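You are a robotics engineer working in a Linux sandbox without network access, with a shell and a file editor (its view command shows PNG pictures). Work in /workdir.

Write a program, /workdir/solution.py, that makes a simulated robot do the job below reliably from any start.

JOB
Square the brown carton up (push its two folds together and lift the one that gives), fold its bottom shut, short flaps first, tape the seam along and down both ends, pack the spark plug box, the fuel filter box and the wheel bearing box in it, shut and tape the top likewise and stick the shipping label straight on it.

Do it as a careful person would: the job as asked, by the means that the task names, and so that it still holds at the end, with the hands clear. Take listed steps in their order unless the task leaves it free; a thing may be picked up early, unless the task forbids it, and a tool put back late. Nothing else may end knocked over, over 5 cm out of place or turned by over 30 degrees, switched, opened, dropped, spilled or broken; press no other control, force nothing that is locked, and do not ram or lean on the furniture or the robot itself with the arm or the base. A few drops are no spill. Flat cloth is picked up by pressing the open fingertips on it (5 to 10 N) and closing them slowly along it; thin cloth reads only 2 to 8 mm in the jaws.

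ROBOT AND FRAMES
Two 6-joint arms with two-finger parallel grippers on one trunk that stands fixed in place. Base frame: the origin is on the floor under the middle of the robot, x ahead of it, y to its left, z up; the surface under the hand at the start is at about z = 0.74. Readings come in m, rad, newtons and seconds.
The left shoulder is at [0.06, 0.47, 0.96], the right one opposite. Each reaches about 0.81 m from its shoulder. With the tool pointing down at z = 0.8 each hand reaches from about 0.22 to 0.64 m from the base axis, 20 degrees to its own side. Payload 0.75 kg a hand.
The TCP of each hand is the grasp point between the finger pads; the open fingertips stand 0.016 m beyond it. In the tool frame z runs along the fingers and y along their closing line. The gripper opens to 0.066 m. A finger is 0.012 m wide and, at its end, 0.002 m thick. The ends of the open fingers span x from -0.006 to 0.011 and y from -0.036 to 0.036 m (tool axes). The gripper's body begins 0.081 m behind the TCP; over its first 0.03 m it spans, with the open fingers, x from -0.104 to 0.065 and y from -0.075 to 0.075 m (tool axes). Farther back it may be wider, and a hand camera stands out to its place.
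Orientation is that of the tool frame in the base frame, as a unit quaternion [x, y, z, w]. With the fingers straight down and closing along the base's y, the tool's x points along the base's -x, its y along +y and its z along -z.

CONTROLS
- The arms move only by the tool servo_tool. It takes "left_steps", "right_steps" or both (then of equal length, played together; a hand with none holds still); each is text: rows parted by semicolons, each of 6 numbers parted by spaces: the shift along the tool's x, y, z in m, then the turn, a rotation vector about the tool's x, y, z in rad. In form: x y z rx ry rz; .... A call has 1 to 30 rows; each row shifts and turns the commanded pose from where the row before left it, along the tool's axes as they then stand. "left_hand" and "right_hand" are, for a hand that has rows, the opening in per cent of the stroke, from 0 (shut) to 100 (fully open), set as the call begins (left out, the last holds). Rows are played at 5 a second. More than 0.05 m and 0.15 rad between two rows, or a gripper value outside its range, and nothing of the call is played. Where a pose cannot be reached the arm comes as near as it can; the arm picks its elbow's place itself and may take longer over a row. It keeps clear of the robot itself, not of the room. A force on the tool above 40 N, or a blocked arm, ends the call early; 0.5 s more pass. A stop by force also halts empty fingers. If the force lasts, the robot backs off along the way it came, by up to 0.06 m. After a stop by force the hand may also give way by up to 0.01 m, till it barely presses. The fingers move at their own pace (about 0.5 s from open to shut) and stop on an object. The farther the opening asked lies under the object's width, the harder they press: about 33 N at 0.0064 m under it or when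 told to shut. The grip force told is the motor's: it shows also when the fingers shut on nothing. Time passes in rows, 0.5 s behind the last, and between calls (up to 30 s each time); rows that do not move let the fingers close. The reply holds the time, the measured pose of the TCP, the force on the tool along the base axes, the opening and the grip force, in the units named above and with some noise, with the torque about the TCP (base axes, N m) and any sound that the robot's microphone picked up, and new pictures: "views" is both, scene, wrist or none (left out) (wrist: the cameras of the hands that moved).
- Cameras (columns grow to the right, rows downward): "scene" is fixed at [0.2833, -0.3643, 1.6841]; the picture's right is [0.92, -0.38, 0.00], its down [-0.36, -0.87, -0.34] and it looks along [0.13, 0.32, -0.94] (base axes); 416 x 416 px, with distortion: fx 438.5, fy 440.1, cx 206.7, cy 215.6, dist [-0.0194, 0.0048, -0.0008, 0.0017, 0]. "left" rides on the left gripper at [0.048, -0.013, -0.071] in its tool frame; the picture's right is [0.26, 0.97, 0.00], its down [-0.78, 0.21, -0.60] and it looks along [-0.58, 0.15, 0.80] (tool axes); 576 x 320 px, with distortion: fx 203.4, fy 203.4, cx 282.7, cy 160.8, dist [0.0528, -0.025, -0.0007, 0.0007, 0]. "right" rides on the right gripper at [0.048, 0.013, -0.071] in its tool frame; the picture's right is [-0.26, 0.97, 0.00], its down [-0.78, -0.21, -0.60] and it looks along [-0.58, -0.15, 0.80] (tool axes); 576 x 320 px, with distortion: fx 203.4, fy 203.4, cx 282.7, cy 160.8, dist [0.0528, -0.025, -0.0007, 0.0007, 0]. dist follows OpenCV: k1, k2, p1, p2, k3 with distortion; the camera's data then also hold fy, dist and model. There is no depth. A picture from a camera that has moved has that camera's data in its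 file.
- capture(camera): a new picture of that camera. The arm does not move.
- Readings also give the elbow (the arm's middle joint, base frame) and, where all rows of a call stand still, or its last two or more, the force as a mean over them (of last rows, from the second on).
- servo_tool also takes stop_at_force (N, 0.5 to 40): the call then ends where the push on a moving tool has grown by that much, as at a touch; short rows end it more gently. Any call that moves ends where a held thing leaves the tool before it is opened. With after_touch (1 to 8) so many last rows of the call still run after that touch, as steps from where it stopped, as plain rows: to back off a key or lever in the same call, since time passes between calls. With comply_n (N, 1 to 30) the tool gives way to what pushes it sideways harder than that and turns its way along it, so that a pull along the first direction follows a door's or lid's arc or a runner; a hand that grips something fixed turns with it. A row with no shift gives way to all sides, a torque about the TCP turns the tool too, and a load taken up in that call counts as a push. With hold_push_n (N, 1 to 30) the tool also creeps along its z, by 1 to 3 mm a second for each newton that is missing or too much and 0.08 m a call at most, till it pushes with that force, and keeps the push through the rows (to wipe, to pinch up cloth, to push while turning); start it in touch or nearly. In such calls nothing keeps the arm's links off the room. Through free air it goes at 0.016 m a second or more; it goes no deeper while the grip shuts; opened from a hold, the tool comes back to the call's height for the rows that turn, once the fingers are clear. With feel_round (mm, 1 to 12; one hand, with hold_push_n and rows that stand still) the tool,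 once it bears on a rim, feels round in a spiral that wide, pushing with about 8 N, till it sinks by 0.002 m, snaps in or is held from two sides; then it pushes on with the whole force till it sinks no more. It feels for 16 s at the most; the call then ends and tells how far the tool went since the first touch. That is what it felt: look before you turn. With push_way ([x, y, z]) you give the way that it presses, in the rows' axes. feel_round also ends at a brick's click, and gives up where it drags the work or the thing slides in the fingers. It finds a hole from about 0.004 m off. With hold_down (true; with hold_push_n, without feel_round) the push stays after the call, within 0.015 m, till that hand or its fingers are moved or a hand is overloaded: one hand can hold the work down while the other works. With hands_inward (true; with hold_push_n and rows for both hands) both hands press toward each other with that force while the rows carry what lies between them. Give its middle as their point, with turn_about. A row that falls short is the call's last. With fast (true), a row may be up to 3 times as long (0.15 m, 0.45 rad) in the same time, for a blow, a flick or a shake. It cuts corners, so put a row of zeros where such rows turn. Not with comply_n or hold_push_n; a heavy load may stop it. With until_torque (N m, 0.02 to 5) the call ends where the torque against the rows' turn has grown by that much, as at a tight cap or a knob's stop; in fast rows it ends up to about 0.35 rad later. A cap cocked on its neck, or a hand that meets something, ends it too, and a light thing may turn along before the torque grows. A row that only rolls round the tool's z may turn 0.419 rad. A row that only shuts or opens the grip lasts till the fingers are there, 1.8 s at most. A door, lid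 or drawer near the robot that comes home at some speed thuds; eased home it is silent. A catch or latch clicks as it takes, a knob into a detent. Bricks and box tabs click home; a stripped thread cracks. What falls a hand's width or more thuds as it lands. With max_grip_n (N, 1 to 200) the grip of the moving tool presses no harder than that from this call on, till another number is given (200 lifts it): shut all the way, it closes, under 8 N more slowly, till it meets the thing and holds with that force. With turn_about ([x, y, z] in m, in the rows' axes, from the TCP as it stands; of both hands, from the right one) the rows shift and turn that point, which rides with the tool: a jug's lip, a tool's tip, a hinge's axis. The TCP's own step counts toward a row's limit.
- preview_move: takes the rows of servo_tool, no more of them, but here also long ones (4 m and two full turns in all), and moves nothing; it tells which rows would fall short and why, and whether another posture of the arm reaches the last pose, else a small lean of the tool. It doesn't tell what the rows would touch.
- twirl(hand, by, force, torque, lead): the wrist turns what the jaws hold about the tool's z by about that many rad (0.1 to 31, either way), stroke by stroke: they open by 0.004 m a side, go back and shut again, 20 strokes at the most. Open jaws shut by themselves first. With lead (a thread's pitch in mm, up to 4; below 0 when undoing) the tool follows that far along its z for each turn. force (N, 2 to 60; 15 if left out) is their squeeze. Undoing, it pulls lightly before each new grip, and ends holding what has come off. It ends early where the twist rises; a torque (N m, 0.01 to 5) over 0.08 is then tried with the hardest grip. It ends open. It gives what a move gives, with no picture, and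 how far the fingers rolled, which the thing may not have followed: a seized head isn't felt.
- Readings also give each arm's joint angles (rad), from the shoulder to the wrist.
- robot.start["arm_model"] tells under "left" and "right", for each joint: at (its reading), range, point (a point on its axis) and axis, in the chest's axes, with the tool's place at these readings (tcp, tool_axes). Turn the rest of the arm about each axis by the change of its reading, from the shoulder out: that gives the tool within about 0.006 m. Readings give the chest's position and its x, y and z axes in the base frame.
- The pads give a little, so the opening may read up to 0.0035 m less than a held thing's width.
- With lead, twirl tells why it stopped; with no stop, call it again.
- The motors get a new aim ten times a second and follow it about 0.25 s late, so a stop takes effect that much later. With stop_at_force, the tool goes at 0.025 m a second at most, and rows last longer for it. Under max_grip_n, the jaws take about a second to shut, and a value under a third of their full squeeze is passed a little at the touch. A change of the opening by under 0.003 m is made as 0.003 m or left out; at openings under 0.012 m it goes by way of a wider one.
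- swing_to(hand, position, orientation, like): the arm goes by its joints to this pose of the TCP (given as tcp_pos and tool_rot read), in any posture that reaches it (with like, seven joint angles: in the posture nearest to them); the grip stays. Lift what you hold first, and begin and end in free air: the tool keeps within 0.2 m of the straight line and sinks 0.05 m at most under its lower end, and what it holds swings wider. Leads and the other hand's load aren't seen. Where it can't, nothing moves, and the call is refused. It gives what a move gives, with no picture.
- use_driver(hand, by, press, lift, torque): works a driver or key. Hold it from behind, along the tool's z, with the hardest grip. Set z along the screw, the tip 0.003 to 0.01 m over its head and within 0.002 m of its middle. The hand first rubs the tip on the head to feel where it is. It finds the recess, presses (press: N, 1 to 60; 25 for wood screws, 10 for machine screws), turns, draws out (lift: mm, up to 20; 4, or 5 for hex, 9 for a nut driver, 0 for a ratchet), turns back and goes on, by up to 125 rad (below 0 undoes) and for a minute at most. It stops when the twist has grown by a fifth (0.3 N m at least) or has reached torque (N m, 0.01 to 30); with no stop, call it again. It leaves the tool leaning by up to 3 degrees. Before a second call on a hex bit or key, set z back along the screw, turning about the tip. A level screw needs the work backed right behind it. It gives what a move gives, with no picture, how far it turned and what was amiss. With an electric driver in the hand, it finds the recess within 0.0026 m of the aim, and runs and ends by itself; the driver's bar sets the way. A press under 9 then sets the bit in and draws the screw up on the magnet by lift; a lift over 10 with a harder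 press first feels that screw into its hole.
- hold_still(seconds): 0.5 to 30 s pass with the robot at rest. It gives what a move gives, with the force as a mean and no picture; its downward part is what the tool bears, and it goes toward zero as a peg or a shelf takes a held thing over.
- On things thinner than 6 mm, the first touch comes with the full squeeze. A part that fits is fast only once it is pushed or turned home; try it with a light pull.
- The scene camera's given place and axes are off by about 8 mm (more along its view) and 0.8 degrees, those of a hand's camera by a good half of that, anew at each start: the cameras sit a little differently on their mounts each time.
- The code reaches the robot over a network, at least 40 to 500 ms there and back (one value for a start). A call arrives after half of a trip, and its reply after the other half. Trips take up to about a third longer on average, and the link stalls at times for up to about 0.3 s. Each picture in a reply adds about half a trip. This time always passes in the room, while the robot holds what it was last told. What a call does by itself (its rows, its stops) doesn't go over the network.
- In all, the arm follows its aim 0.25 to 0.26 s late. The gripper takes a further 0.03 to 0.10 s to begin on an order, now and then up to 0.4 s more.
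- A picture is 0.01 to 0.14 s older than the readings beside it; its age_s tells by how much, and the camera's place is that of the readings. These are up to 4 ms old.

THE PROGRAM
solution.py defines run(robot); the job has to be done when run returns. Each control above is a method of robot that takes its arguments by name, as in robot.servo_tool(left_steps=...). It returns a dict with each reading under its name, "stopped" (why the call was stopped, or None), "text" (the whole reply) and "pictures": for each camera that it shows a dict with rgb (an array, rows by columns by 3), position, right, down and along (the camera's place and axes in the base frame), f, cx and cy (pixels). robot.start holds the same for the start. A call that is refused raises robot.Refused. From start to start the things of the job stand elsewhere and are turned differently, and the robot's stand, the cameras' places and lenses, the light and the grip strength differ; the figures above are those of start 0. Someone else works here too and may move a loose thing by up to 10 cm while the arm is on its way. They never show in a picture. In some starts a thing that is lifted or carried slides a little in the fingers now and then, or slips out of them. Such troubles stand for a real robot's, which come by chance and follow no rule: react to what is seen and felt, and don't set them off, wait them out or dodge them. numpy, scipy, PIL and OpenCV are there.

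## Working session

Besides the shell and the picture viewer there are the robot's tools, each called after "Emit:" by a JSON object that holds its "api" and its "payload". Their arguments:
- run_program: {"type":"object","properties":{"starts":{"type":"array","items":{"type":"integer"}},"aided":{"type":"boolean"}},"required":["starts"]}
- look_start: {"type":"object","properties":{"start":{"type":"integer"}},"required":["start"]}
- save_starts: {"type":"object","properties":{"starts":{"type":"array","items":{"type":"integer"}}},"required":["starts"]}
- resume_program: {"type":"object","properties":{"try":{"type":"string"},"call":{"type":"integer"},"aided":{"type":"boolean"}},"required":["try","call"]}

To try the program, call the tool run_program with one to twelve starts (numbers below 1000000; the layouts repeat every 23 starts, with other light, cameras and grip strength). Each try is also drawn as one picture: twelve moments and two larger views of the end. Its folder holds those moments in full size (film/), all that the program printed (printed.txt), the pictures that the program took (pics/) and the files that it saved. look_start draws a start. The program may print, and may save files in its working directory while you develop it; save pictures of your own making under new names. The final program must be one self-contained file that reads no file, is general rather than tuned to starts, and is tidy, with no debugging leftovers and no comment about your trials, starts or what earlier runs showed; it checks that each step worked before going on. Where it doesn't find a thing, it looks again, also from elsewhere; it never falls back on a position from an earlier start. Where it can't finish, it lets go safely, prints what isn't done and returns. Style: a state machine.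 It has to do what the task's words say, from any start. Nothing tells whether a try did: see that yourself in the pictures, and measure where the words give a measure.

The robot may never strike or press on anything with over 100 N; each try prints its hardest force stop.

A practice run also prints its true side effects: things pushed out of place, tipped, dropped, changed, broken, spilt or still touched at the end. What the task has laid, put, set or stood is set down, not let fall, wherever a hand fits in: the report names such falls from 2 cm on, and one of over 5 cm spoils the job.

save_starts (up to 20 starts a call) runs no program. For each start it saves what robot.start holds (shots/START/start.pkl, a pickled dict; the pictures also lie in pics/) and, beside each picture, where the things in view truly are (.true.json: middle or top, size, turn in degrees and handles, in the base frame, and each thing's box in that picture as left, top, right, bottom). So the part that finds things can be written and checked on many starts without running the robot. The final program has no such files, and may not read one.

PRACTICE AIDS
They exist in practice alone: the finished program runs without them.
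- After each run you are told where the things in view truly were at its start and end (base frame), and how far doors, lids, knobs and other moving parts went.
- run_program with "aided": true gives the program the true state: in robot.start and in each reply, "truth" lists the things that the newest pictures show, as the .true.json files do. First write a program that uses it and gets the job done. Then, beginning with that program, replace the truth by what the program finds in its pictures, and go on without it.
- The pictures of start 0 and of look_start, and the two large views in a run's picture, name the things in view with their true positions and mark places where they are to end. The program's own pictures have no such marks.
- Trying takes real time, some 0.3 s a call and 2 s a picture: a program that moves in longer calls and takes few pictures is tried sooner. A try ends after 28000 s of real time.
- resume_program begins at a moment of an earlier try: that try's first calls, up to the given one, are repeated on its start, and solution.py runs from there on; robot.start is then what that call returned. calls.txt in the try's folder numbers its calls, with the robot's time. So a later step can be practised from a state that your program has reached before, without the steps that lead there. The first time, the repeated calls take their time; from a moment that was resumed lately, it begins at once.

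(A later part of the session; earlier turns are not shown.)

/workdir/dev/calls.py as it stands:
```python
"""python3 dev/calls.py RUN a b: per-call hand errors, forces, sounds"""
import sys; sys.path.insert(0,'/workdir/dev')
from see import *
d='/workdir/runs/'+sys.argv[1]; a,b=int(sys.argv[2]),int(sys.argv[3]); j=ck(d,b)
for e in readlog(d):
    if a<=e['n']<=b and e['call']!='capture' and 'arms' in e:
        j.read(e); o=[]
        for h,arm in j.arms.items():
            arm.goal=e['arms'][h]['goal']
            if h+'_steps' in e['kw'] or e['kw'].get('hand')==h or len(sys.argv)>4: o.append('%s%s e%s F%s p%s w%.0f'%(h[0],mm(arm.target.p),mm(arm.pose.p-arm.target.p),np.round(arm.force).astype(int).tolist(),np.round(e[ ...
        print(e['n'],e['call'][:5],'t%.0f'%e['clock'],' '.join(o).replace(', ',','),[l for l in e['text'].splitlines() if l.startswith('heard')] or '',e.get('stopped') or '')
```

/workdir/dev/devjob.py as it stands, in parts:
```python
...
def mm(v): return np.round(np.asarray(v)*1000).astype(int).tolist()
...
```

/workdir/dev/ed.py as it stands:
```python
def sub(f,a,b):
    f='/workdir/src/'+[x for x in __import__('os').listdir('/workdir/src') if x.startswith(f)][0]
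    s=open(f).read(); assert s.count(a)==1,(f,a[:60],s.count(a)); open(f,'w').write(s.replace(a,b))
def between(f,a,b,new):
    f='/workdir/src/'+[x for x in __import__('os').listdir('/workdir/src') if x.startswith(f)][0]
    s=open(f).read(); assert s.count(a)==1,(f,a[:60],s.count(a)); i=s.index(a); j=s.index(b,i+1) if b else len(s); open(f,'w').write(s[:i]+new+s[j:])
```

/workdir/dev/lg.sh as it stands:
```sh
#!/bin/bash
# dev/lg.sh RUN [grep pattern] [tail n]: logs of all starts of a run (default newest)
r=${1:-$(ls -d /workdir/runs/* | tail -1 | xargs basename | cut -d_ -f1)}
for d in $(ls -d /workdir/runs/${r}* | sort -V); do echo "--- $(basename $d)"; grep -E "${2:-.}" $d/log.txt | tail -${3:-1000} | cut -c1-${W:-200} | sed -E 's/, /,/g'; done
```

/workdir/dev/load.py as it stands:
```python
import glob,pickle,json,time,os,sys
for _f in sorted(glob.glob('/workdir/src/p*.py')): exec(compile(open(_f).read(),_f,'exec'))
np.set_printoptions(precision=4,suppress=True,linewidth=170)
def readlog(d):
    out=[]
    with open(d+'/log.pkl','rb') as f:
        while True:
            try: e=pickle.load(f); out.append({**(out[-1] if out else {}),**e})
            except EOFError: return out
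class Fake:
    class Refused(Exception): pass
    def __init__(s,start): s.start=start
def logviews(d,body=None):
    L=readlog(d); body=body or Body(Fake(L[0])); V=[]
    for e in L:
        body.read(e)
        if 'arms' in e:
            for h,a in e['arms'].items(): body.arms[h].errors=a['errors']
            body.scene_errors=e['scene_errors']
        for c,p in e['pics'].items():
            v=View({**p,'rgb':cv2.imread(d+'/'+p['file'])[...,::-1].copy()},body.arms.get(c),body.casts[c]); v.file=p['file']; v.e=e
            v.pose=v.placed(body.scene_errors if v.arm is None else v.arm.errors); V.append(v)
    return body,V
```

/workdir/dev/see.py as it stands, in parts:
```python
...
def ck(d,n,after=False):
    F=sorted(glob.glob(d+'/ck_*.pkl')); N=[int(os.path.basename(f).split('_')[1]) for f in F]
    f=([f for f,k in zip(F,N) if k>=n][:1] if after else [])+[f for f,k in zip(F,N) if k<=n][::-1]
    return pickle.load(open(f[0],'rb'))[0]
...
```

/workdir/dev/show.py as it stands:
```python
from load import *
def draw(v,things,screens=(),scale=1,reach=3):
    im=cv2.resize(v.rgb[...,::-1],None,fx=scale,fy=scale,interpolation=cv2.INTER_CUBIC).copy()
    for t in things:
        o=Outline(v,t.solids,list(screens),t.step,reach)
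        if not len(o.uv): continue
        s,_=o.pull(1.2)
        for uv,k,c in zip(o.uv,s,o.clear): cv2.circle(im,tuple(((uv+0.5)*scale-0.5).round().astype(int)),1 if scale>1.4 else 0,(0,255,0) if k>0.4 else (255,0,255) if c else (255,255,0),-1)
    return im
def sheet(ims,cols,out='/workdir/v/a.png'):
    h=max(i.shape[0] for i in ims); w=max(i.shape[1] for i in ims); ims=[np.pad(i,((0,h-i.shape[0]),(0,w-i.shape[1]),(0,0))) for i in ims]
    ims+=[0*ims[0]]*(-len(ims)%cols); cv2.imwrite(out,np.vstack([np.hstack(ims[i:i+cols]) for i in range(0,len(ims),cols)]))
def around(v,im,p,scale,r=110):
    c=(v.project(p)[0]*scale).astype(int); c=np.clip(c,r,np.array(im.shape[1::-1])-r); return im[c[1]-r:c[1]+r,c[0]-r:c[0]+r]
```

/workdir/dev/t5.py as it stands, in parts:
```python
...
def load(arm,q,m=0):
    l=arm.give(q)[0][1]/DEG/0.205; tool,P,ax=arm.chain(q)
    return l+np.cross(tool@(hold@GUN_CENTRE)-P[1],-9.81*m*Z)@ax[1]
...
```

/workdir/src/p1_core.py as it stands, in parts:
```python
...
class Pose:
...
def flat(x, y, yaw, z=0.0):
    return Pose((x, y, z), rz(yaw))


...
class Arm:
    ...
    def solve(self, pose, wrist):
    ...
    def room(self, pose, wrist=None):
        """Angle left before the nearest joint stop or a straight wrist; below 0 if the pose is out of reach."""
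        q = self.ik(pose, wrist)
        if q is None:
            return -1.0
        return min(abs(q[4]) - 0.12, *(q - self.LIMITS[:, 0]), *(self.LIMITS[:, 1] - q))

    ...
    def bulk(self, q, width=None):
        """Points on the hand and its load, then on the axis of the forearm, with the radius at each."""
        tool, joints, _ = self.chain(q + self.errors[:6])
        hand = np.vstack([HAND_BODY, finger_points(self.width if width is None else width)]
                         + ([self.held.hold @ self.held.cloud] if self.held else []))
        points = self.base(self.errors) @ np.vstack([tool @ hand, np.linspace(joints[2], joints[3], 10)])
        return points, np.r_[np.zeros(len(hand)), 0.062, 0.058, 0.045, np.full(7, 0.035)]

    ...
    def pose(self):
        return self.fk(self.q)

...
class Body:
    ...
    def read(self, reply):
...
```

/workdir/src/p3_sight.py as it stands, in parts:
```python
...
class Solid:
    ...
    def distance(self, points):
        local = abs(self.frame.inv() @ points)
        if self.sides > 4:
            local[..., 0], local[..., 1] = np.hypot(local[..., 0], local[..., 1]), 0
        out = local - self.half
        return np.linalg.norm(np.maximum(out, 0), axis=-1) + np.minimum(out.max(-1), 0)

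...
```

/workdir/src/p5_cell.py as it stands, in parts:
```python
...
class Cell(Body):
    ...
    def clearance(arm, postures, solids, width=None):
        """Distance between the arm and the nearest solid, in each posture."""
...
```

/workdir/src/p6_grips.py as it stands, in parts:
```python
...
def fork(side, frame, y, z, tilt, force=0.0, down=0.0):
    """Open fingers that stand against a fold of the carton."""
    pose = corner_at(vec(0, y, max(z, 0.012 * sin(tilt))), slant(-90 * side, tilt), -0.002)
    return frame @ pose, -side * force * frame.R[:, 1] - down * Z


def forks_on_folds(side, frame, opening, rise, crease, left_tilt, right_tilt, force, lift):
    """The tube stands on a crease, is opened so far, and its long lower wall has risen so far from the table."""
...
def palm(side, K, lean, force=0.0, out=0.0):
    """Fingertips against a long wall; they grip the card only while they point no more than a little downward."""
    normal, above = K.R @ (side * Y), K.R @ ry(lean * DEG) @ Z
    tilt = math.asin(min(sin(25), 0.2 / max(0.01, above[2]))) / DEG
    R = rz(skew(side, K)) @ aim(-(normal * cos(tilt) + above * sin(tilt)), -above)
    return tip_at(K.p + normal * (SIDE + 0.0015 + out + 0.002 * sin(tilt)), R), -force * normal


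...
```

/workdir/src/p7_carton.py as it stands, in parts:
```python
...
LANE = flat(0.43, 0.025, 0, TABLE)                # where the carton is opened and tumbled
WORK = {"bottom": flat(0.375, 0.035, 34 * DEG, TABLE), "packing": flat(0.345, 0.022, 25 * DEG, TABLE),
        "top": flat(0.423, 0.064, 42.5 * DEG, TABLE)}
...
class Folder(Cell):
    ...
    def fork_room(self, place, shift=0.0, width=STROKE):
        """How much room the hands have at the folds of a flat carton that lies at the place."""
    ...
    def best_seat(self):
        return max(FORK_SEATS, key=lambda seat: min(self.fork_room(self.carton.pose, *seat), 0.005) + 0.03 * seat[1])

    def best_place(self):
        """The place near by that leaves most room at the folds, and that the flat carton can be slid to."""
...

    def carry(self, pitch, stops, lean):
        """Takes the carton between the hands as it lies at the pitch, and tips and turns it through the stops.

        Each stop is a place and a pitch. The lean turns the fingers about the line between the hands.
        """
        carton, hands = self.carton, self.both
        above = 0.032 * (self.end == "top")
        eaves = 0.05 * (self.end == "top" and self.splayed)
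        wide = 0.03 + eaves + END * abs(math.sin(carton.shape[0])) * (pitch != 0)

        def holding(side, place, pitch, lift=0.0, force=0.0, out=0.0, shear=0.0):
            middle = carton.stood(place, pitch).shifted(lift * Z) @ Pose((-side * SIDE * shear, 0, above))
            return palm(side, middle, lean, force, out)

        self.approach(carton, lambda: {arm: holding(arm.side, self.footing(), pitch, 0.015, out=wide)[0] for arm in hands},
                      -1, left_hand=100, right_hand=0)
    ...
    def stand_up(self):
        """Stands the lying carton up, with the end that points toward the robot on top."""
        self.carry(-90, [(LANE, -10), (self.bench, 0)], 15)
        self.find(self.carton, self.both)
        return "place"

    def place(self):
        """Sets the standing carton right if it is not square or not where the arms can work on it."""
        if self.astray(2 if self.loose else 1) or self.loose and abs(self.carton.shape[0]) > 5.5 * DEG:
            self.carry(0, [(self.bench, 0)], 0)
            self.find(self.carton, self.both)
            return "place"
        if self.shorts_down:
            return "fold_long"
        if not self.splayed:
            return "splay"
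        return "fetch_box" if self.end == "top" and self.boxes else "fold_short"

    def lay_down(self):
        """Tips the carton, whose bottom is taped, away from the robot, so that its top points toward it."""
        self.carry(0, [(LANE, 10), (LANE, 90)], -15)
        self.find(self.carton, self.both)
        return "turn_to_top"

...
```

View /workdir/v/a.png

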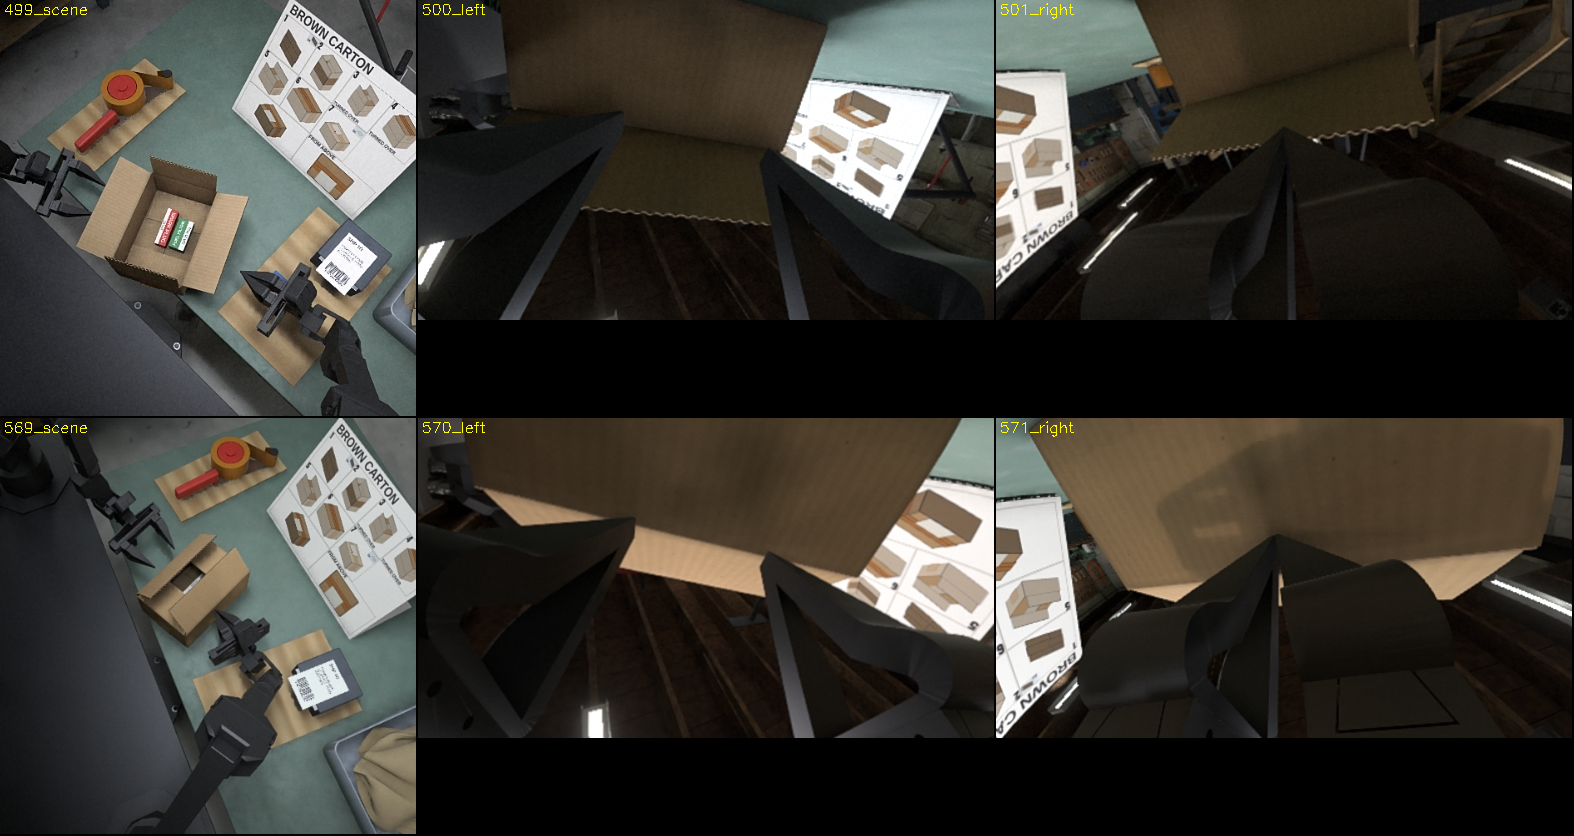

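```bash
cd /workdir; cat > dev/txt.py <<'E'
"""python3 dev/txt.py RUN n.. : reply texts"""
import sys; sys.path.insert(0,'/workdir/dev')
from see import *
d='/workdir/runs/'+sys.argv[1]; ns=list(map(int,sys.argv[2:]))
for e in readlog(d):
    if e['n'] in ns: print(e['n'],' | '.join(l for l in e['text'].splitlines() if not l.startswith(('chest','clock')) and ('_' not in l.split(':')[0] or 'joint' in l or 'elbow' in l)))
E
python3 dev/txt.py 102_start19 526 530 531; python3 dev/txt.py 102_start14 464 479; cat dev/see.py; grep -n "carry\|== place\|not betw" runs/102_start*/log.txt | grep -v "== place" | cut -c1-200
```

```text
526 left_joint angles: [0.815, 0.56, 0.0, 2.557, -0.445, -1.353, -0.023] | left_elbow: [0.204, 0.3169, 1.1829] | right_joint angles: [0.485, 0.747, 0.0, 1.854, -1.4, -1.201, 0.506] | right_elbow: [0.279, -0.3549, 1.14] | right joints allow a turn about the tool's z of: [2.443, -3.491]
530 left_joint angles: [0.833, 0.597, 0.0, 2.522, -0.426, -1.356, -0.024] | left_elbow: [0.2071, 0.309, 1.1752] | left hand out of reach, approached as far as the arm can: row 3 (row 3: the arm would meet the robot's body; short by 0.005 m and 0.0 rad) | right_joint angles: [0.515, 0.778, 0.0, 1.843, -1.365, -1.194, 0.478] | right_elbow: [0.2801, -0.345, 1.132] | left joints allow a turn about the tool's z of: [0.0, -2.443] | right joints allow a turn about the tool's z of: [2.443, -3.491]
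531 left_joint angles: [0.843, 0.581, 0.0, 2.515, -0.412, -1.36, -0.026] | left_elbow: [0.203, 0.3101, 1.178] | right_joint angles: [0.553, 0.78, 0.0, 1.841, -1.368, -1.199, 0.475] | right_elbow: [0.276, -0.3368, 1.1308] | left joints allow a turn about the tool's z of: [1.571, -2.967] | right joints allow a turn about the tool's z of: [2.443, -3.491]
464 left_joint angles: [0.754, 0.546, 0.0, 2.683, -0.424, -1.41, -0.105] | left_elbow: [0.211, 0.3278, 1.1849] | right_joint angles: [0.262, 0.59, 0.0, 2.077, -1.503, -1.302, 0.497] | right_elbow: [0.2688, -0.414, 1.1761] | left joints allow a turn about the tool's z of: [0.0, -2.094] | right joints allow a turn about the tool's z of: [2.443, -3.491] | stops so far: 1 | stopped in row 20 (left hand): the arm was blocked (arm near the robot's body); the commanded pose is now the measured one
479 left_joint angles: [0.789, 0.518, 0.0, 2.679, -0.456, -1.443, -0.117] | left_elbow: [0.2009, 0.328, 1.191] | left hand out of reach, approached as far as the arm can: row 13 (row 13: the arm would meet the robot's body; short by 0.008 m and 0.07 rad) | right_joint angles: [0.304, 0.679, 0.0, 1.981, -1.456, -1.302, 0.482] | right_elbow: [0.2841, -0.4, 1.1561] | left joints allow a turn about the tool's z of: [0.0, -0.349] | right joints allow a turn about the tool's z of: [2.443, -3.491] | stops so far: 1
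"""python3 dev/see.py RUN_startN call0 call1 [scale] [cols]: pictures of these calls with the model of the last checkpoint before/after"""
import sys; sys.path.insert(0,'/workdir/dev')
from devjob import *
from show import *
def ck(d,n,after=False):
    F=sorted(glob.glob(d+'/ck_*.pkl')); N=[int(os.path.basename(f).split('_')[1]) for f in F]
    f=([f for f,k in zip(F,N) if k>=n][:1] if after else [])+[f for f,k in zip(F,N) if k<=n][::-1]
    return pickle.load(open(f[0],'rb'))[0]
def views(d,a,b,j=None):
    j=j or ck(d,a); body,V=logviews(d,j); return j,[v for v in V if a<=v.e['n']<=b]
if __name__=='__main__':
    d='/workdir/runs/'+sys.argv[1]; a,b=int(sys.argv[2]),int(sys.argv[3]); j=ck(d,b,True); j,V=views(d,a,b,j)
    sheet([draw(v,[t for t in j.things if not t.hold and any(p.colours for p in t.solids)]) for v in V],int(sys.argv[4]) if len(sys.argv)>4 else 3)
runs/102_start14/log.txt:146:TROUBLE place top call 464 the move was stopped: stopped in row 20 (left hand): the arm was blocked (arm near the robot's body); the commanded pose is now the measured one
runs/102_start14/log.txt:159:TROUBLE place top call 479 swing_to was refused: it found no way there; nothing moved ['p9_machine.py", line 35, in step', 'p7_carton.py", line 201, in place', 'p7_carton.
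runs/102_start19/log.txt:123: 531 exp the carton is not betw: l[-5, 16, 15] F[-2, 3, -5] r[-7, -4, 4] F[-4, -5, 3]
runs/102_start19/log.txt:124:TROUBLE place top call 531 the carton is not between the hands ['p7_carton.py", line 201, in place', 'p7_carton.py", line 181, in carry', 'p1_core.py", line 471, in expect
```

```bash
cd /workdir; cat > dev/t13.py <<'E'
import sys; sys.path.insert(0,'/workdir/dev')
from see import *
for d in sorted(glob.glob('/workdir/runs/10[012]_*')):
    if not glob.glob(d+'/ck_*'): continue
    j=ck(d,999); st=[t for t in j.things if t.name=='stand'][0].solids; R=[]
    for e in readlog(d):
        if e['call']=='capture' or 'arms' not in e: continue
        j.read(e)
        for h,arm in j.arms.items():
            if h+'_steps' not in e['kw']: continue
            arm.held=None; g=e['arms'][h]['goal']
            P,r=arm.bulk(g); D=st[0].distance(P)-r; i=D.argmin()
            P2,r=arm.bulk(arm.q); D2=st[0].distance(P2)-r
            body=[l for l in e['text'].splitlines() if "robot's body" in l]
            if D.min()<0.026 or body: R.append('%d%s %.0f/%.0f%s%s'%(e['n'],h[0],D.min()*1000,D2.min()*1000,mm(P[i]) if body else '','BODY' if body else ''))
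    print(d[-11:],' '.join(R).replace(', ',','))
E
python3 dev/t13.py; cat dev/dry2.sh; cat dev/dry2.py | head -120
```

```text
/100_start8 
101_start15 
102_start12 411l 19/20 412l 19/18 582l 4/3 588l 6/5 589l 6/6 590l 13/10 591l 23/22 592l 10/9 593l 10/8 645l 10/12 646l 10/11 647l 21/26
102_start14 339l 25/26 342l 25/24 343l 25/25 373l 19/20 374l 19/18 464l -4/-2[162,230,831]BODY 464r 169/141[339,-231,848]BODY 468l -2/-2 469l -2/-1 479l -7/-3[162,214,828]BODY 479r 156/155[326,-242,828]BODY
102_start16 307l 19/19 308l 19/17 482l 6/5 485l 6/6 486l 6/7 487l 6/5 491l 7/7 492l 7/7 493l 16/14 494l 23/24 495l 10/10 496l 10/8 543l 13/14 544l 13/13 545l 23/26
102_start17 168l 26/26 169l 26/27 270l 26/23 304l 19/20 305l 19/17 472l 3/3 475l 3/4 476l 3/4 477l 3/2 481l 6/5 482l 6/5 483l 14/12 484l 23/22 485l 10/7 486l 10/7 533l 13/11 534l 13/10 535l 23/25
102_start19 319l 23/24 322l 23/24 326l 26/26 327l 26/28 353l 19/17 354l 19/18 521l 11/11 524l 11/11 525l 11/11 530l 9/12[177,308,841]BODY 530r 143/152[313,-147,833]BODY 531l 9/14
/102_start2 289l 19/19 290l 19/18 446l 3/3 452l 6/6 453l 6/6 454l 14/13 455l 23/22 456l 10/9 457l 10/10 506l 12/14 507l 12/13 508l 22/24
102_start20 293l 19/21 294l 19/19 467l -1/-1 470l -1/-1 474l 5/5 475l 5/5 476l 8/7 477l 23/24 478l 10/10 479l 10/9 522l 14/14 523l 14/11 524l 24/26
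/102_start7 226l 22/22 232l 23/23 233l 23/24 259l 19/18 260l 19/18 426l 3/0 429l 3/3 430l 3/3 431l 3/3 435l 6/6 436l 6/7 437l 13/11 438l 23/23 439l 10/9 440l 10/8 492l 16/14 493l 15/13 494l 26/27
#!/bin/bash
cd /workdir; python3 dev/dryjob.py 0 2 4 6 7 > v/d1.txt 2>&1 & python3 dev/dryjob.py 8 9 10 15 18 > v/d2.txt 2>&1; wait; cat v/d1.txt v/d2.txt | grep -E "${1:-.}"cat: dev/dry2.py: No such file or directory
```

```bash
cd /workdir; cat dev/dryjob.py; time dev/dry2.sh 2>&1 | cut -c1-230 | head -60
```

```text
"""python3 dev/dryjob.py starts... : kinematic dry run of the whole job with a collision audit"""
import sys; sys.path.insert(0,'/workdir/dev')
import load, traceback
from load import *
WD=pickle.load(open('/workdir/dev/worlds.pkl','rb'))
def line(): return [f.lineno for f in traceback.extract_stack() if 'p7' in f.filename or 'p8' in f.filename or 'p9' in f.filename][0]
PIV=float(os.environ.get("PIV",5))
if os.environ.get('TOP'): x,y,h=map(float,os.environ['TOP'].split(',')); WORK['top']=flat(x,y,h*DEG,TABLE)
class Robot:
    class Refused(Exception): pass
class Dry(Machine):
    def call(s,control,**kw):
        s.t+=0.8+0.2*max([kw[k].count(';')+1 for k in kw if k.endswith('_steps')] or [0])+kw.get('seconds',0)
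        for h,a in s.arms.items():
            a.q=a.goal.copy()
            if h+'_hand' in kw: a.width=kw[h+'_hand']*STROKE/100
        s.heard+=['rip']
        if s.state=='fetch_gun' and kw.get('left_hand')==0: s.left.width=0.022
        if s.state=='fetch_box' and kw.get('right_hand')==0: s.right.width=SPARES[s.boxes[0].name][0][1]
        return {}
    def look(s,camera): s.pics+=1; s.t+=0.3
    def fit(s,t,v): return not (t is s.label and s.state=='fetch_label' and s.right.width==0)
    def tape_in(s,v): return np.ones(len(SEAM))
    def gauge(s,arm,sp):
        if arm is s.left: arm.held.hold=about(0.01*Z,ry(-PIV*DEG))@GUN_GRIP.inv()
    def play(s,joints,push=None,**o):
        for a,Q in joints.items():
            w=o.get(a.name+'_hand'); 
            for t in s.things:
                if t.hold: continue
                if t.name in ('carton','flat carton') and s.state in ('square','stand_up','lay_down','place','make_room') and not s.free: continue
                D=s.clearance(a,Q,t.solids); d=D.min(); k=(s.state+s.end[0],a.name[0],t.name+'*'*s.free)
                if d<s.audit.get(k,0.012): s.audit[k]=d; s.where[k]=(Q[D.argmin()].copy(),a.width,line())
            r=min(min(*(q-a.LIMITS[:,0]),*(a.LIMITS[:,1]-q)) for q in Q); k=(s.state+s.end[0],a.name[0],'room')
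            if r/DEG/1000<s.audit.get(k,0.008): s.audit[k]=r/DEG/1000
            b=min(abs(q[4]) for q in Q)/DEG; k=(s.state+s.end[0],a.name[0],'q4')
            if not s.free and b/1000<s.audit.get(k,0.018): s.audit[k]=b/1000
            b=min(q[2] for q in Q)/DEG-11.2; k=(s.state+s.end[0],a.name[0],'bend')
            if b/1000<s.audit.get(k,0.04): s.audit[k]=b/1000
        d=s.apart(joints).min(); k=(s.state+s.end[0],'','apart')
        if d<s.audit.get(k,0.02): s.audit[k]=d; s.where[k]=(0,0,line())
        Job.play(s,joints,push,**o)
    def sweep(s,*a,**k): s.free=1; Job.sweep(s,*a,**k); s.free=0
def world(n):
    b,st,_=pickle.load(open('/workdir/runs/077_start%d/cal.pkl'%n,'rb')); e=readlog('/workdir/runs/077_start%d'%n)[-1]; r=Robot(); r.start=e
    j=Dry(r); j.t=j.pics=j.free=0; j.audit={}; j.where={}; w=WD[n]
    for h,a in j.arms.items(): a.errors=b.arms[h].errors; a.seat=b.arms[h].seat; a.q=REST.copy(); j.reset(a)
    load.survey=lambda body:(st.slabs,[],0)
    def spot(t,*a):
        t.pose=Pose(*w[{'spark plug box':'red','fuel filter box':'green','wheel bearing box':'blue'}.get(t.name,t.name)]); return True
    j.spot=spot; return j
def dry(n):
    j=world(n); j.state='take_stock'; t0=time.time(); seq=[]
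    try:
        while j.state and len(seq)<60:
            seq.append(j.state); j.state=getattr(j,j.state)()
    except Trouble as e: print(n,'TROUBLE',j.state,j.end,e,[l.strip() for l in traceback.format_exc().splitlines() if 'p7' in l or 'p8' in l][-1][-40:])
    return j,seq,time.time()-t0
if __name__=='__main__':
    A={}
    for n in map(int,sys.argv[1:]):
        j,seq,t=dry(n); print('%d: t%.0f p%d d%d nip%s'%(n,j.t,j.pics,seq.count('make_room')-1,j.nip),end='; ')
        for k,d in j.audit.items():
            if d<A.get(k,(1,))[0] and not (k[2] in ('carton','tape gu','tape gun','label') and abs(d)<0.0025 and k[0][:4] in ('spla','fold','tape','retu','stic','fetc')): A[k]=(d,'%d%s'%(n,'@%d'%j.where[k][2] if k in j.where else ''))
    o={}; print()
    for (s,a,t),(d,n) in A.items(): o.setdefault(s,[]).append('%s:%s %.0f(%s)'%(a,t[:7],d*1000,n))
    for s in o: print(s,'; '.join(o[s]))
0: t773 p127 d0 nip0; 2: t770 p127 d0 nip0; 4: t775 p127 d0 nip-20; 6: t770 p127 d0 nip0; 7: t768 p127 d0 nip0; 
squareb r:board -3(7@134); l:table -0(6@137); r:table 3(6@134); l:board 4(2@132); l:tape gu 10(2@141); r:wheel b 9(6@132); r:feeder 6(7@134)
splayb :apart 11(4@262); r:bend 38(0)
fold_shortb :apart 16(7@283)
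fold_longb :apart 19(4@306)
fetch_gunb l:room 4(2); l:board -3(4@34); l:tape gu 7(4@23); l:table -4(6@34)
tapeb l:q4 9(6); :apart 14(4@77)
return_gunb l:board 6(2@103); l:room 3(2); l:tape gu -5(6@105)
check_seamb l:room 5(2)
splayt :apart 11(0@262)
fetch_boxt r:spark p 10(2@208); r:board 10(2@215); r:fuel fi 10(0@208); r:wheel b 9(2@208)
packt r:carton -1(2@234); r:bend 37(0); r:table 9(2@234); r:spark p -0(0@238); r:fuel fi -0(6@238); r:wheel b -0(4@238)
fold_shortt :apart 16(6@283)
fold_longt :apart 15(2@306); r:bend 25(0); r:room 8(0)
placet l:stand* 8(2@201); l:stand 6(7@201); r:room 6(0)
fetch_gunt l:room 4(2); l:board -3(4@34); l:tape gu 7(4@23); l:table -4(6@34)
tapet :apart 14(4@77); r:bend 37(0)
return_gunt l:board 6(2@103); l:room 3(2); l:tape gu -5(6@105)
press_labelt l:bend 25(2); l:carton 0(2@319); :apart 20(4@319)
finisht l:bend 29(6)
check_seamt l:room 8(2)
stick_labelt r:q4 17(7)
8: t772 p127 d0 nip30; 9: t768 p127 d0 nip0; 10: t773 p127 d0 nip0; 15: t771 p127 d0 nip0; 18: t770 p127 d0 nip-10; 
squareb r:board -3(9@134); l:table -0(9@137); r:table 3(8@134); r:wheel b 3(15@134); r:feeder 4(15@134); r:label 5(15@134)
splayb :apart 11(8@260)
fold_shortb :apart 16(8@283)
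fold_longb :apart 19(15@306)
fetch_gunb l:board -3(8@34); l:tape gu 7(8@23); l:table -4(9@34); l:room 4(18)
tapeb l:q4 11(15); :apart 14(18@77)
return_gunb l:board 6(9@103); l:tape gu -5(9@105); l:room 3(18)
splayt :apart 11(9@262)
fetch_boxt r:spark p 10(9@208); r:board 10(9@215); r:fuel fi 10(9@208); r:wheel b 9(18@208); r:tub 2(10@215)
packt r:carton -1(10@234); r:table 9(9@234); r:spark p -0(18@238); r:fuel fi -0(9@238); r:wheel b -0(10@238); r:bend 39(18); r:carton* 7(10@227); r:tub* 7(10@227)
fold_shortt :apart 16(8@283)
fold_longt :apart 15(18@306); r:bend 29(18)
placet l:stand* 8(10@201); l:stand 6(9@201); r:room 7(18)
fetch_gunt l:board -3(8@34); l:tape gu 7(8@23); l:table -4(9@34); l:room 4(18)
tapet :apart 14(8@77); r:bend 40(18)
return_gunt l:board 6(9@103); l:tape gu -5(9@105); l:room 3(18)
press_labelt l:bend 24(15); l:carton 0(8@319)
finisht l:bend 29(15)
check_seamb l:room 5(18)
stand_upt r:label 7(18@194)
check_seamt l:room 8(18)
real	2m2.595s
user	3m54.186s
sys	0m6.562s
```

```bash
cd /workdir/dev; python3 - <<'E'
from ed import *
sub('p7','''        above = 0.032 * (self.end == "top")
''','''        above, ahead = (0.032, 0.016) if self.end == "top" else (0, 0)      # these keep the left wrist off the robot's stand
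''')
sub('p7','Pose((-side * SIDE * shear, 0, above))','Pose((ahead * (side > 0) - side * SIDE * shear, 0, above))')
s=open('dryjob.py').read()
s=s.replace("class Robot:","""if os.environ.get('PACK'): x,y,h=map(float,os.environ['PACK'].split(',')); WORK['packing']=flat(x,y,h*DEG,TABLE)
OFF=[float(v) for v in os.environ.get('OFF','0,0,0').split(',')]
class Robot:""")
s=s.replace("    def sweep(s,*a,**k)","""    def stand_up(s):
        r=Job.stand_up(s)
        if s.end=='top': K=s.carton.pose; s.carton.pose=Pose(K.p+(OFF[0],OFF[1],0),rz(OFF[2]*DEG)@K.R)
        return r
    def astray(s,leeway): return Job.astray(s,leeway*(3 if s.bench is WORK['packing'] and not os.environ.get('REPLACE') else 1))
    def sweep(s,*a,**k)""")
s=s.replace("if d<s.audit.get(k,0.012): s.audit[k]=d; s.where","if d<s.audit.get(k,0.025 if t.name=='stand' else 0.012): s.audit[k]=d; s.where")
open('dryjob.py','w').write(s)
E
cd ..; F='^(splayt|packt|fold_shortt|fold_longt|placet|stand_upt)|TROUBLE'
(for P in ".352,.022,25" ".352,.022,21"; do echo "P $P"; PACK=$P python3 dev/dryjob.py 0 18 | grep -E "$F"; done > v/d1.txt) & (for O in ".014,.014,-4" "-.014,-.014,4"; do echo "O $O"; PACK=.352,.022,25 OFF=$O python3 dev/dryjob.py 0 18 | grep -E "$F"; done > v/d2.txt); wait; cat v/d1.txt v/d2.txt | cut -c1-220
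```

```text
P .352,.022,25
stand_upt l:stand* 22(0@195); l:room 8(18); r:label 7(18@194)
splayt :apart 11(0@262)
packt r:carton -1(18@234); r:bend 35(0); r:table 9(0@234); r:spark p -0(18@238); r:fuel fi -0(0@238); r:wheel b -0(18@238)
fold_shortt :apart 16(18@283)
fold_longt :apart 15(18@306); r:bend 25(0); r:room 8(0)
placet l:stand 14(0@201); r:room 6(0)
P .352,.022,21
splayt :apart 11(0@262)
packt r:carton -1(18@234); r:bend 34(0); r:table 9(0@234); r:spark p -0(18@238); r:fuel fi -0(0@238); r:wheel b -0(18@238)
fold_shortt :apart 16(18@283)
fold_longt :apart 14(0@306); r:bend 25(0); r:room 8(0)
placet l:stand 14(0@201); r:room 6(0)
stand_upt l:room 8(18); r:label 6(18@194)
O .014,.014,-4
stand_upt l:stand* 22(0@195); l:room 8(18); r:label 7(18@194)
splayt :apart 11(0@260)
packt r:bend 19(0); r:carton -1(0@234); r:room 4(0); r:table 9(0@234); r:spark p -0(0@238); r:fuel fi -0(0@238); r:wheel b -0(18@238)
fold_shortt r:bend 31(0); :apart 16(18@283)
fold_longt :apart 14(0@306); r:bend 25(0); r:room 8(0)
placet l:stand 14(0@201); r:room 6(0)
O -.014,-.014,4
stand_upt l:stand* 22(0@195); l:room 8(18); r:label 7(18@194)
splayt :apart 10(0@262)
packt r:carton -1(0@234); r:table 9(18@234); r:spark p -0(0@238); r:fuel fi -0(0@238); r:wheel b -0(18@238)
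fold_shortt :apart 16(18@283)
fold_longt :apart 17(0@306); r:bend 25(0); r:room 8(0)
placet l:stand* 3(0@201); l:stand 2(18@201); r:room 6(0)
```

```bash
cd /workdir; cat > dev/t13.py <<'E'
import sys; sys.path.insert(0,'/workdir/dev')
from see import *
for d in sorted(glob.glob('/workdir/runs/%s*'%sys.argv[1])):
    if not glob.glob(d+'/ck_*'): continue
    j=ck(d,999); st=[t for t in j.things if t.name=='stand'][0].solids; R=[]
    for e in readlog(d):
        if e['call']=='capture' or 'arms' not in e: continue
        j.read(e)
        for h,arm in j.arms.items():
            if h+'_steps' not in e['kw']: continue
            arm.held=None; g=e['arms'][h]['goal']; E=arm.errors; real=arm.fk(g); arm.errors=0*E
            if 'sent' in e['arms'][h]:
                S=e['arms'][h]['sent']; S=S if isinstance(S,Pose) else Pose(*S); q=arm.solve(S,1 if g[4]>0 else -1)
            else: q=g
            P,r=arm.bulk(q if q is not None else g); D=st[0].distance(P)-r; i=D.argmin(); off=arm.fk(g).p-real.p; arm.errors=E
            body=[l for l in e['text'].splitlines() if "robot's body" in l]
            if D.min()<float(sys.argv[2]) or body: R.append('%d%s %.0f%s%s'%(e['n'],h[0],D.min()*1000,mm(P[i]) if body or D.min()<0.005 else '','BODY' if body else '')); o=off
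    print(d[-11:],mm(o) if R else '',' '.join(R).replace(', ',','))
print(e['arms']['left'].keys())
E
python3 dev/t13.py 102 0.016
```

```text
Traceback (most recent call last):
  File "/workdir/dev/t13.py", line 13, in <module>
    S=e['arms'][h]['sent']; S=S if isinstance(S,Pose) else Pose(*S); q=arm.solve(S,1 if g[4]>0 else -1)
                                                           ~~~~^^^^
TypeError: Pose.__init__() takes from 1 to 3 positional arguments but 4 were given
```

```bash
cd /workdir; grep -n "sent" dev/harness.py; sed -i 's/S=S if isinstance(S,Pose) else Pose(\*S)/S=np.asarray(S); S=Pose(S[:3,3],S[:3,:3]) if S.shape==(4,4) else Pose(S[0],S[1:])/' dev/t13.py; python3 dev/t13.py 102 0.016
```

```text
9:        if s.body: e['arms']={h:dict(goal=a.goal.copy(),errors=a.errors.copy(),sent=a.sent.p.copy(),sentR=a.sent.R.copy(),push=a.push.copy()) for h,a in s.body.arms.items()}; e['scene_errors']=s.body.scene_errorsTraceback (most recent call last):
  File "/workdir/dev/t13.py", line 13, in <module>
    S=e['arms'][h]['sent']; S=np.asarray(S); S=Pose(S[:3,3],S[:3,:3]) if S.shape==(4,4) else Pose(S[0],S[1:]); q=arm.solve(S,1 if g[4]>0 else -1)
                                                                                                                 ~~~~~~~~~^^^^^^^^^^^^^^^^^^^^^^^
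  File "/workdir/src/p1_core.py", line 198, in solve
    w = pose.p - pose.R[:, 2] * self.HAND - self.shoulder
                 ~~~~~~^^^^^^
IndexError: too many indices for array: array is 1-dimensional, but 2 were indexed
```

```bash
cd /workdir; python3 - <<'E'
s=open('dev/t13.py').read()
a=s.index("S=e['arms'][h]['sent']"); b=s.index("; q=arm.solve")
s=s[:a]+"S=Pose(e['arms'][h]['sent'],e['arms'][h]['sentR'])"+s[b:]
open('dev/t13.py','w').write(s)
E
python3 dev/t13.py 102 0.016
```

```text
102_start12 [6, 5, 0] 582l 6 588l 8 589l 16 593l 12
102_start14 [11, -6, 1] 374l 9 464l -1[150,215,834]BODY 464r 181[351,-236,832]BODY 468l -4[163,226,831] 469l -4[163,226,831] 479l -4[165,199,831]BODY 479r 168[338,-242,832]BODY
102_start16 [-1, -1, 2] 482l 1[171,208,835] 485l 6 486l 11 487l 10 491l 7 492l 15 495l 13 496l 7
102_start17 [2, 1, 4] 472l 3[172,201,838] 477l 3[173,201,836] 481l 6 482l 13 485l 16 486l 9
102_start19 [-25, -15, 2] 353l 12 354l 5[174,174,837] 521l -3[167,193,831] 524l 9 525l -1[169,204,834] 530l 6[176,174,819]BODY 530r 142[312,-142,849]BODY 531l 12
/102_start2 [-6, -6, -3] 446l 0[166,202,835] 452l 8 457l 10
102_start20 [7, 10, 7] 467l 6 470l 7 474l 5 475l 14 478l 15 479l 8
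/102_start7 [-1, 1, 10] 260l 16 426l 2[170,195,837] 429l 6 430l 8 431l 2[171,196,837] 435l 5 436l 12 439l 13 440l 6
dict_keys(['goal', 'errors', 'sent', 'sentR', 'push'])
```

```bash
cd /workdir/dev; python3 - <<'E'
s=open('dryjob.py').read()
s=s.replace("    def sweep(s,*a,**k)","""    def carry(s,pitch,stops,lean):
        if s.state=='place' and 'LEAN' in os.environ: lean=float(os.environ['LEAN'])
        if s.state=='stand_up' and s.end=='top' and 'LEAN2' in os.environ: lean=float(os.environ['LEAN2'])
        Job.carry(s,pitch,stops,lean)
    def sweep(s,*a,**k)""").replace("0.025 if t.name=='stand'","0.04 if t.name=='stand'")
s=s.replace("while j.state and len(seq)<60:","while j.state and len(seq)<60 and (j.state,j.end)!=(os.environ.get('STOP'),'top'):")
open('dryjob.py','w').write(s)
E
cd ..; F='^(placet|stand_upt)|TROUBLE'
(for L in 15 25; do echo "L $L"; STOP=fetch_gun LEAN=$L LEAN2=$L python3 dev/dryjob.py 0 18 | grep -E "$F"; done > v/d1.txt) & (for L in 20 30; do echo "L $L"; STOP=fetch_gun LEAN=$L LEAN2=$L python3 dev/dryjob.py 0 18 | grep -E "$F|stand [0-9]"; done > v/d2.txt); wait; cat v/d1.txt v/d2.txt | cut -c1-220
```

```text
L 15
stand_upt l:stand 28(18@194); l:room 8(18); r:label 7(18@194)
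placet l:stand* 31(0@201); l:stand 24(18@201); r:room 4(0); r:label 6(18@201)
L 25
stand_upt l:stand 38(0@194); r:label 3(18@194)
placet l:stand 33(18@201); r:room 2(0); r:bend 39(0); r:label 3(18@201); r:feeder 12(18@201)
L 20
tapeb l:q4 12(18); :apart 14(0@77); l:stand 28(0@67)
lay_downb l:stand* 27(18@212); l:stand 24(18@212)
stand_upt l:stand 33(18@194); l:room 8(18); r:label 5(18@194)
placet l:stand* 37(18@201); l:stand 28(18@201); r:room 3(0); r:label 4(18@201)
L 30
tapeb l:q4 12(18); :apart 14(0@77); l:stand 28(0@67)
lay_downb l:stand* 27(18@212); l:stand 24(18@212)
placet r:room 0(0); r:bend 36(0); l:stand 38(18@201); r:label 2(18@201); r:feeder 11(18@201)
stand_upt r:label 2(18@194); l:stand* 20(18@195)
```

```bash
cd /workdir/dev; python3 - <<'E'
from ed import *
sub('p7','''        above, ahead = (0.032, 0.016) if self.end == "top" else (0, 0)      # these keep the left wrist off the robot's stand
''','''        above, ahead = 0.032 * (self.end == "top"), 0.016 * (not self.loose)      # keep the left hand off the robot's stand
''')
sub('p7','def carry(self, pitch, stops, lean):','def carry(self, pitch, stops, leans):')
sub('p7','The lean turns the fingers about the line between the hands.','The leans turn the left and right fingers about the line between the hands.')
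sub('p7','return palm(side, middle, lean, force, out)','return palm(side, middle, leans[side < 0], force, out)')
sub('p7','(self.bench, 0)], 15)','(self.bench, 0)], (20, 10))')
sub('p7','[(self.bench, 0)], 0)','[(self.bench, 0)], (20 * (not self.loose), 0))')
sub('p7','(LANE, 90)], -15)','(LANE, 90)], (-15, -15))')
s=open('dryjob.py').read()
a=s.index("    def carry(s"); b=s.index("    def sweep(s")
open('dryjob.py','w').write(s[:a]+s[b:])
E
cd ..; F='^(place|stand_up|lay_down)|TROUBLE'
(STOP=fetch_gun python3 dev/dryjob.py 0 18 10 | grep -E "$F" > v/d1.txt) & (REPLACE=1 OFF=-.016,0,3 STOP=fetch_gun python3 dev/dryjob.py 0 18 | grep -E "$F" > v/d2.txt); wait; cat v/d1.txt v/d2.txt | cut -c1-220
```

```text
lay_downb l:stand* 36(18@212); l:stand 36(18@212)
stand_upt l:stand 33(10@194); l:room 8(18); r:label 9(18@194)
placet l:stand* 37(18@201); l:stand 28(18@201); r:room 6(0); l:tape gu 6(10@201)
lay_downb l:stand* 36(18@212); l:stand 36(18@212)
stand_upt l:stand 33(18@194); l:room 8(18); r:label 9(18@194)
placet l:stand* 24(0@201); l:stand 14(0@201); r:room 6(0)
```

```bash
cd /workdir/dev; python3 - <<'E'
from ed import *
sub('p7','(20 * (not self.loose), 0)','(15 * (not self.loose), 0)')
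sub('p7','flat(0.345, 0.022, 25 * DEG, TABLE)','flat(0.348, 0.022, 24 * DEG, TABLE)')
sub('p7','''        if self.astray(2 if self.loose else 1) or''','''        if self.astray(2 if self.loose else 1.4 if self.bench is WORK["packing"] else 1) or''')
E
cd ..; python3 dev/calls.py 102_start19 54 63 | cut -c1-250; dev/lg.sh 102_start19 "." 1000 | head -16 | cut -c1-200; cat dev/t9.py; cat dev/t10.py
```

```text
54 servo t89 l[385,232,771] e[2,-1,1] F[1,-1,4] p[0,0,0] w66 r[415,-160,772] e[2,1,1] F[-8,-7,3] p[0,0,0] w66  
55 servo t90 l[385,232,771] e[-2,1,-2] F[1,-1,2] p[0,0,0] w66 r[415,-160,772] e[1,0,-1] F[10,9,-5] p[0,0,0] w66  
56 servo t91 l[385,232,771] e[0,-2,3] F[-2,0,-6] p[0,0,0] w66 r[415,-160,772] e[0,-1,0] F[10,8,-5] p[0,0,0] w66  
57 servo t92 l[385,232,771] e[-1,1,-1] F[3,-2,4] p[0,0,0] w66  
58 servo t94 l[386,230,758] e[-2,4,4] F[-18,16,23] p[0,0,0] w64 r[415,-158,762] e[-1,-2,-1] F[-8,-8,4] p[0,0,0] w66  
59 servo t95 l[386,230,758] e[-2,3,4] F[-12,12,26] p[0,0,-7] w64  
60 servo t97 l[386,223,758] e[0,7,4] F[-17,19,20] p[0,0,-4] w65 r[414,-151,759] e[-1,-1,0] F[-8,-9,3] p[0,0,-2] w66  
61 servo t98 l[386,223,758] e[-3,-18,7] F[-6,5,3] p[2,-22,-9] w66 r[414,-151,759] e[-7,19,6] F[0,-1,-6] p[-2,22,-2] w66  
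--- 102_start19
== take_stock bottom call 0 t0
== make_room bottom call 44 t67
== square bottom call 44 t67
 53 fit flat c ok v3 0.74/179 d3,0.0 [400,35,740] h4.3 TRUE [392,107,742] y-86
 61 exp the fingers slid over : l[-3,-18,7] F[-6,5,3] r[-7,19,6] F[0,-1,-6]
TROUBLE square bottom call 61 the fingers slid over a fold of the flat carton ['p7_carton.py",line 136,in square','p1_core.py",line 471,in expect']
TRUE [389,62,746] h-86.6 s85.5  rise1/-3
== find_carton bottom call 70 t112
== make_room bottom call 75 t118
 81 fit flat c ok v3 0.75/167 d3,1.0 [391,61,740] h4.8 TRUE [385,137,742] y-87
 92 fit flat c ok v3 0.88/215 d6,0.9 [418,31,740] h-0.9 TRUE [420,103,742] y-91
== make_room bottom call 93 t146
== square bottom call 93 t146
 101 fit flat c ok v3 0.72/188 d3,0.5 [421,30,740] h-1.4 TRUE [420,103,742] y-91
 116 fit carton ok v3 0.58/711 d12,2.3 [424,40,851] h-0.9 [-10,0,0,0,0] TRUE [424,39,851] h-0.4 s9.6  rise80/-0
"""t9.py RUN ck a b: per call: width, and the true gun against the model hold (gun frame: dx dy dz, rx ry rz)"""
from rect import *
run=sys.argv[1]; j,n=pickle.load(open(glob.glob('/workdir/runs/%s/ck_%s*'%(run,sys.argv[2]))[0],'rb')); E=entries(run); K=j.carton.pose
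for c in range(int(sys.argv[3]),int(sys.argv[4])+1):
    e=E[c]; t=[t for t in e.get('truth') or [] if t['name']=='red tape gun']
    if 'left_tcp_pos' not in e or 'left_steps' not in e['kw'] or not t: continue
    j.read(e); L=j.left; L.goal=e['arms']['left']['goal']; G=true_gun(t[0],L.pose@j.gun.hold); k=K.inv()@G
    D=(L.pose@GUN_GRIP.inv()@Pose((-0.19,0.033,0))).inv()@G@Pose((-0.19,0.033,0))
    print(c,'w%.1f g%.0f'%(L.width*1000,e['left_gripper_force']),'hold',mm(D.p),np.round(rotvec(D.R)/DEG).astype(int).tolist(),'rol',mm(k.p[[0,2]]),'%.0f'%(math.atan2(-k.R[0,0],-k.R[2,0])/DEG),'push',np.round(K.R.T@e['arms']['left']['push'],1)[[0,2]].tolist(),'dq5 %.1f'%((L.q-L.goal)[5]/DEG),'e',mm(K.R.T@(L.pose.p-L.target.p)),[l[7:] for l in e['text'].splitlines() if l.startswith('heard')] or '')
from rect import *
rows=[]
for f in sorted(glob.glob('/workdir/runs/102_*/ck_*_tape.pkl')):
    run=f.split('/')[-2]; j,n=pickle.load(open(f,'rb')); E=entries(run); K=j.carton.pose; w0=None; out=[]; seen=set()
    for c in range(n+1,n+45):
        e=E[c]; t=[t for t in e.get('truth') or [] if t['name']=='red tape gun']
        if 'left_tcp_pos' not in e or 'left_steps' not in e['kw'] or not t: continue
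        j.read(e); L=j.left; G=true_gun(t[0],L.pose@j.gun.hold); k=K.inv()@G; F=e['arms']['left']['push']
        if w0 is None: w0=L.width; g0=e['left_gripper_force']
        tw=rotvec(((L.pose@GUN_GRIP.inv()).inv()@G).R)[2]/DEG
        p=np.round(K.R.T@F,1); key=(p[0],p[2])
        if L.pose.gap(L.fk(e['arms']['left']['goal']))[0]>0.03: continue
        rows.append(((L.width-w0)*1000,tw))
        if key in ((4.5,0),(4.5,1),(6,0),(6,1),(1,-10),(-6.5,0),(-6.5,-1),(-2.5,0)) and key not in seen:
            seen.add(key); out.append('%s:%.0f/%.1f z%.0f'%({4.5:'N',6:'N6',1:'T',-6.5:'F',-2.5:'C'}[key[0]],tw,(L.width-w0)*1000,k.p[2]*1000))
    print(run[9:],j.end[0],'g%.0f w%.1f'%(g0,w0*1000),' '.join(out))
r=np.array(rows)
for a,b in ((-1,.15),(.15,.5),(.5,1),(1,1.5),(1.5,2),(2,2.5),(2.5,4)):
    m=(r[:,0]>a)&(r[:,0]<=b); print('%.1f-%.1f: %.1f+-%.1f n%d'%(a,b,abs(r[m,1]).mean(),abs(r[m,1]).std(),m.sum()),end='; ')
```

```bash
cd /workdir; cat dev/mkworlds2.py | head -20; cat > dev/t14.py <<'E'
import sys; sys.path.insert(0,'/workdir/dev')
from see import *
W=pickle.load(open('/workdir/dev/worlds2.pkl','rb'))
for n,j in sorted(W.items()):
    if not isinstance(j,Machine): j=pickle.load(open(j,'rb'))[0] if isinstance(j,str) else j[0]
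    if 'blank' in j.__dict__ and j.carton is None: j.carton=j.blank
    seat=j.best_seat(); out=[]
    for arm,tilt,frame,op,sp in zip(j.both,FORK_TRIES[0],(j.carton.pose,j.carton.pose@Pose(seat[0]*X)),(STROKE,seat[1]),(None,j.spares_board)):
        poses=[fork(arm.side,frame,arm.side*0.19,0.004*(arm.side<0),tilt)[0],forks_on_folds(arm.side,frame,*OPENING[4])[0]]
        if min(arm.room(p,1) for p in poses)<0: out.append('unreach'); continue
        o=[(j.clearance(arm,[arm.ik(p,1) for p in poses],t.solids,op).min(),t.name[:6]) for t in j.things if t not in (j.carton,j.table,sp)]
        out.append('%.0f %s'%(min(o)[0]*1000,min(o)[1]))
    P=j.best_place()
    print(n,mm(j.carton.pose.p[:2]),'%.0f'%(j.carton.pose.yaw/DEG),seat,out,'best %.0f'%(j.fork_room(P)*1000),mm(P.p[:2]),'%.0f'%(P.yaw/DEG))
E
python3 dev/t14.py
```

```text
"""adds worlds from the make_room checkpoints of whole runs"""
from devjob import *
WD=pickle.load(open('/workdir/dev/worlds.pkl','rb')); W2={}
for f in sorted(glob.glob('/workdir/runs/*/ck_0*_make_room.pkl')):
    n=int(f.split('start')[1].split('/')[0])%23
    if n not in W2 and int(f.split('/')[-2][:3])>=99: W2[n]=f
pickle.dump(W2,open('/workdir/dev/worlds2.pkl','wb')); print(sorted(W2))
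1 [389, -11] -3 (0, 0.066) ['20 board', '23 wheel '] best 15 [420, -11] -5
2 [462, 42] -2 (0, 0.066) ['5 board', '35 wheel '] best 17 [450, 30] 0
3 [397, 9] 12 (0, 0.066) ['6 board', '42 wheel '] best 12 [420, 3] 10
5 [421, 10] 2 (0, 0.066) ['17 board', '14 wheel '] best 15 [420, 10] 0
7 [473, 31] 7 (0, 0.066) ['5 board', '4 feeder'] best 15 [480, 19] -15
8 [440, 7] -7 (0, 0.066) ['16 tape g', '28 spark '] best 15 [450, 7] -5
11 [406, 39] 7 (0, 0.066) ['27 board', '14 feeder'] best 12 [420, 39] 5
12 [417, 37] 6 (0, 0.066) ['4 board', '22 feeder'] best 14 [450, 31] 5
13 [430, 19] -5 (0, 0.066) ['16 board', '6 wheel '] best 13 [420, 31] -5
14 [452, 12] -5 (0, 0.066) ['33 tape g', '18 wheel '] best 17 [450, 12] -5
15 [485, 1] 1 (0.012, 0.054) ['26 board', '4 label'] best 12 [480, 13] -10
16 [486, 27] -2 (0, 0.066) ['7 tape g', '9 wheel '] best 13 [450, 27] 20
17 [440, 27] 5 (0, 0.066) ['9 board', '23 wheel '] best 16 [450, 21] 5
19 [398, 34] 4 (0, 0.066) ['3 board', '20 wheel '] best 11 [420, 22] 0
20 [463, 31] 0 (0, 0.066) ['7 tape g', '34 wheel '] best 15 [450, 25] 0
```

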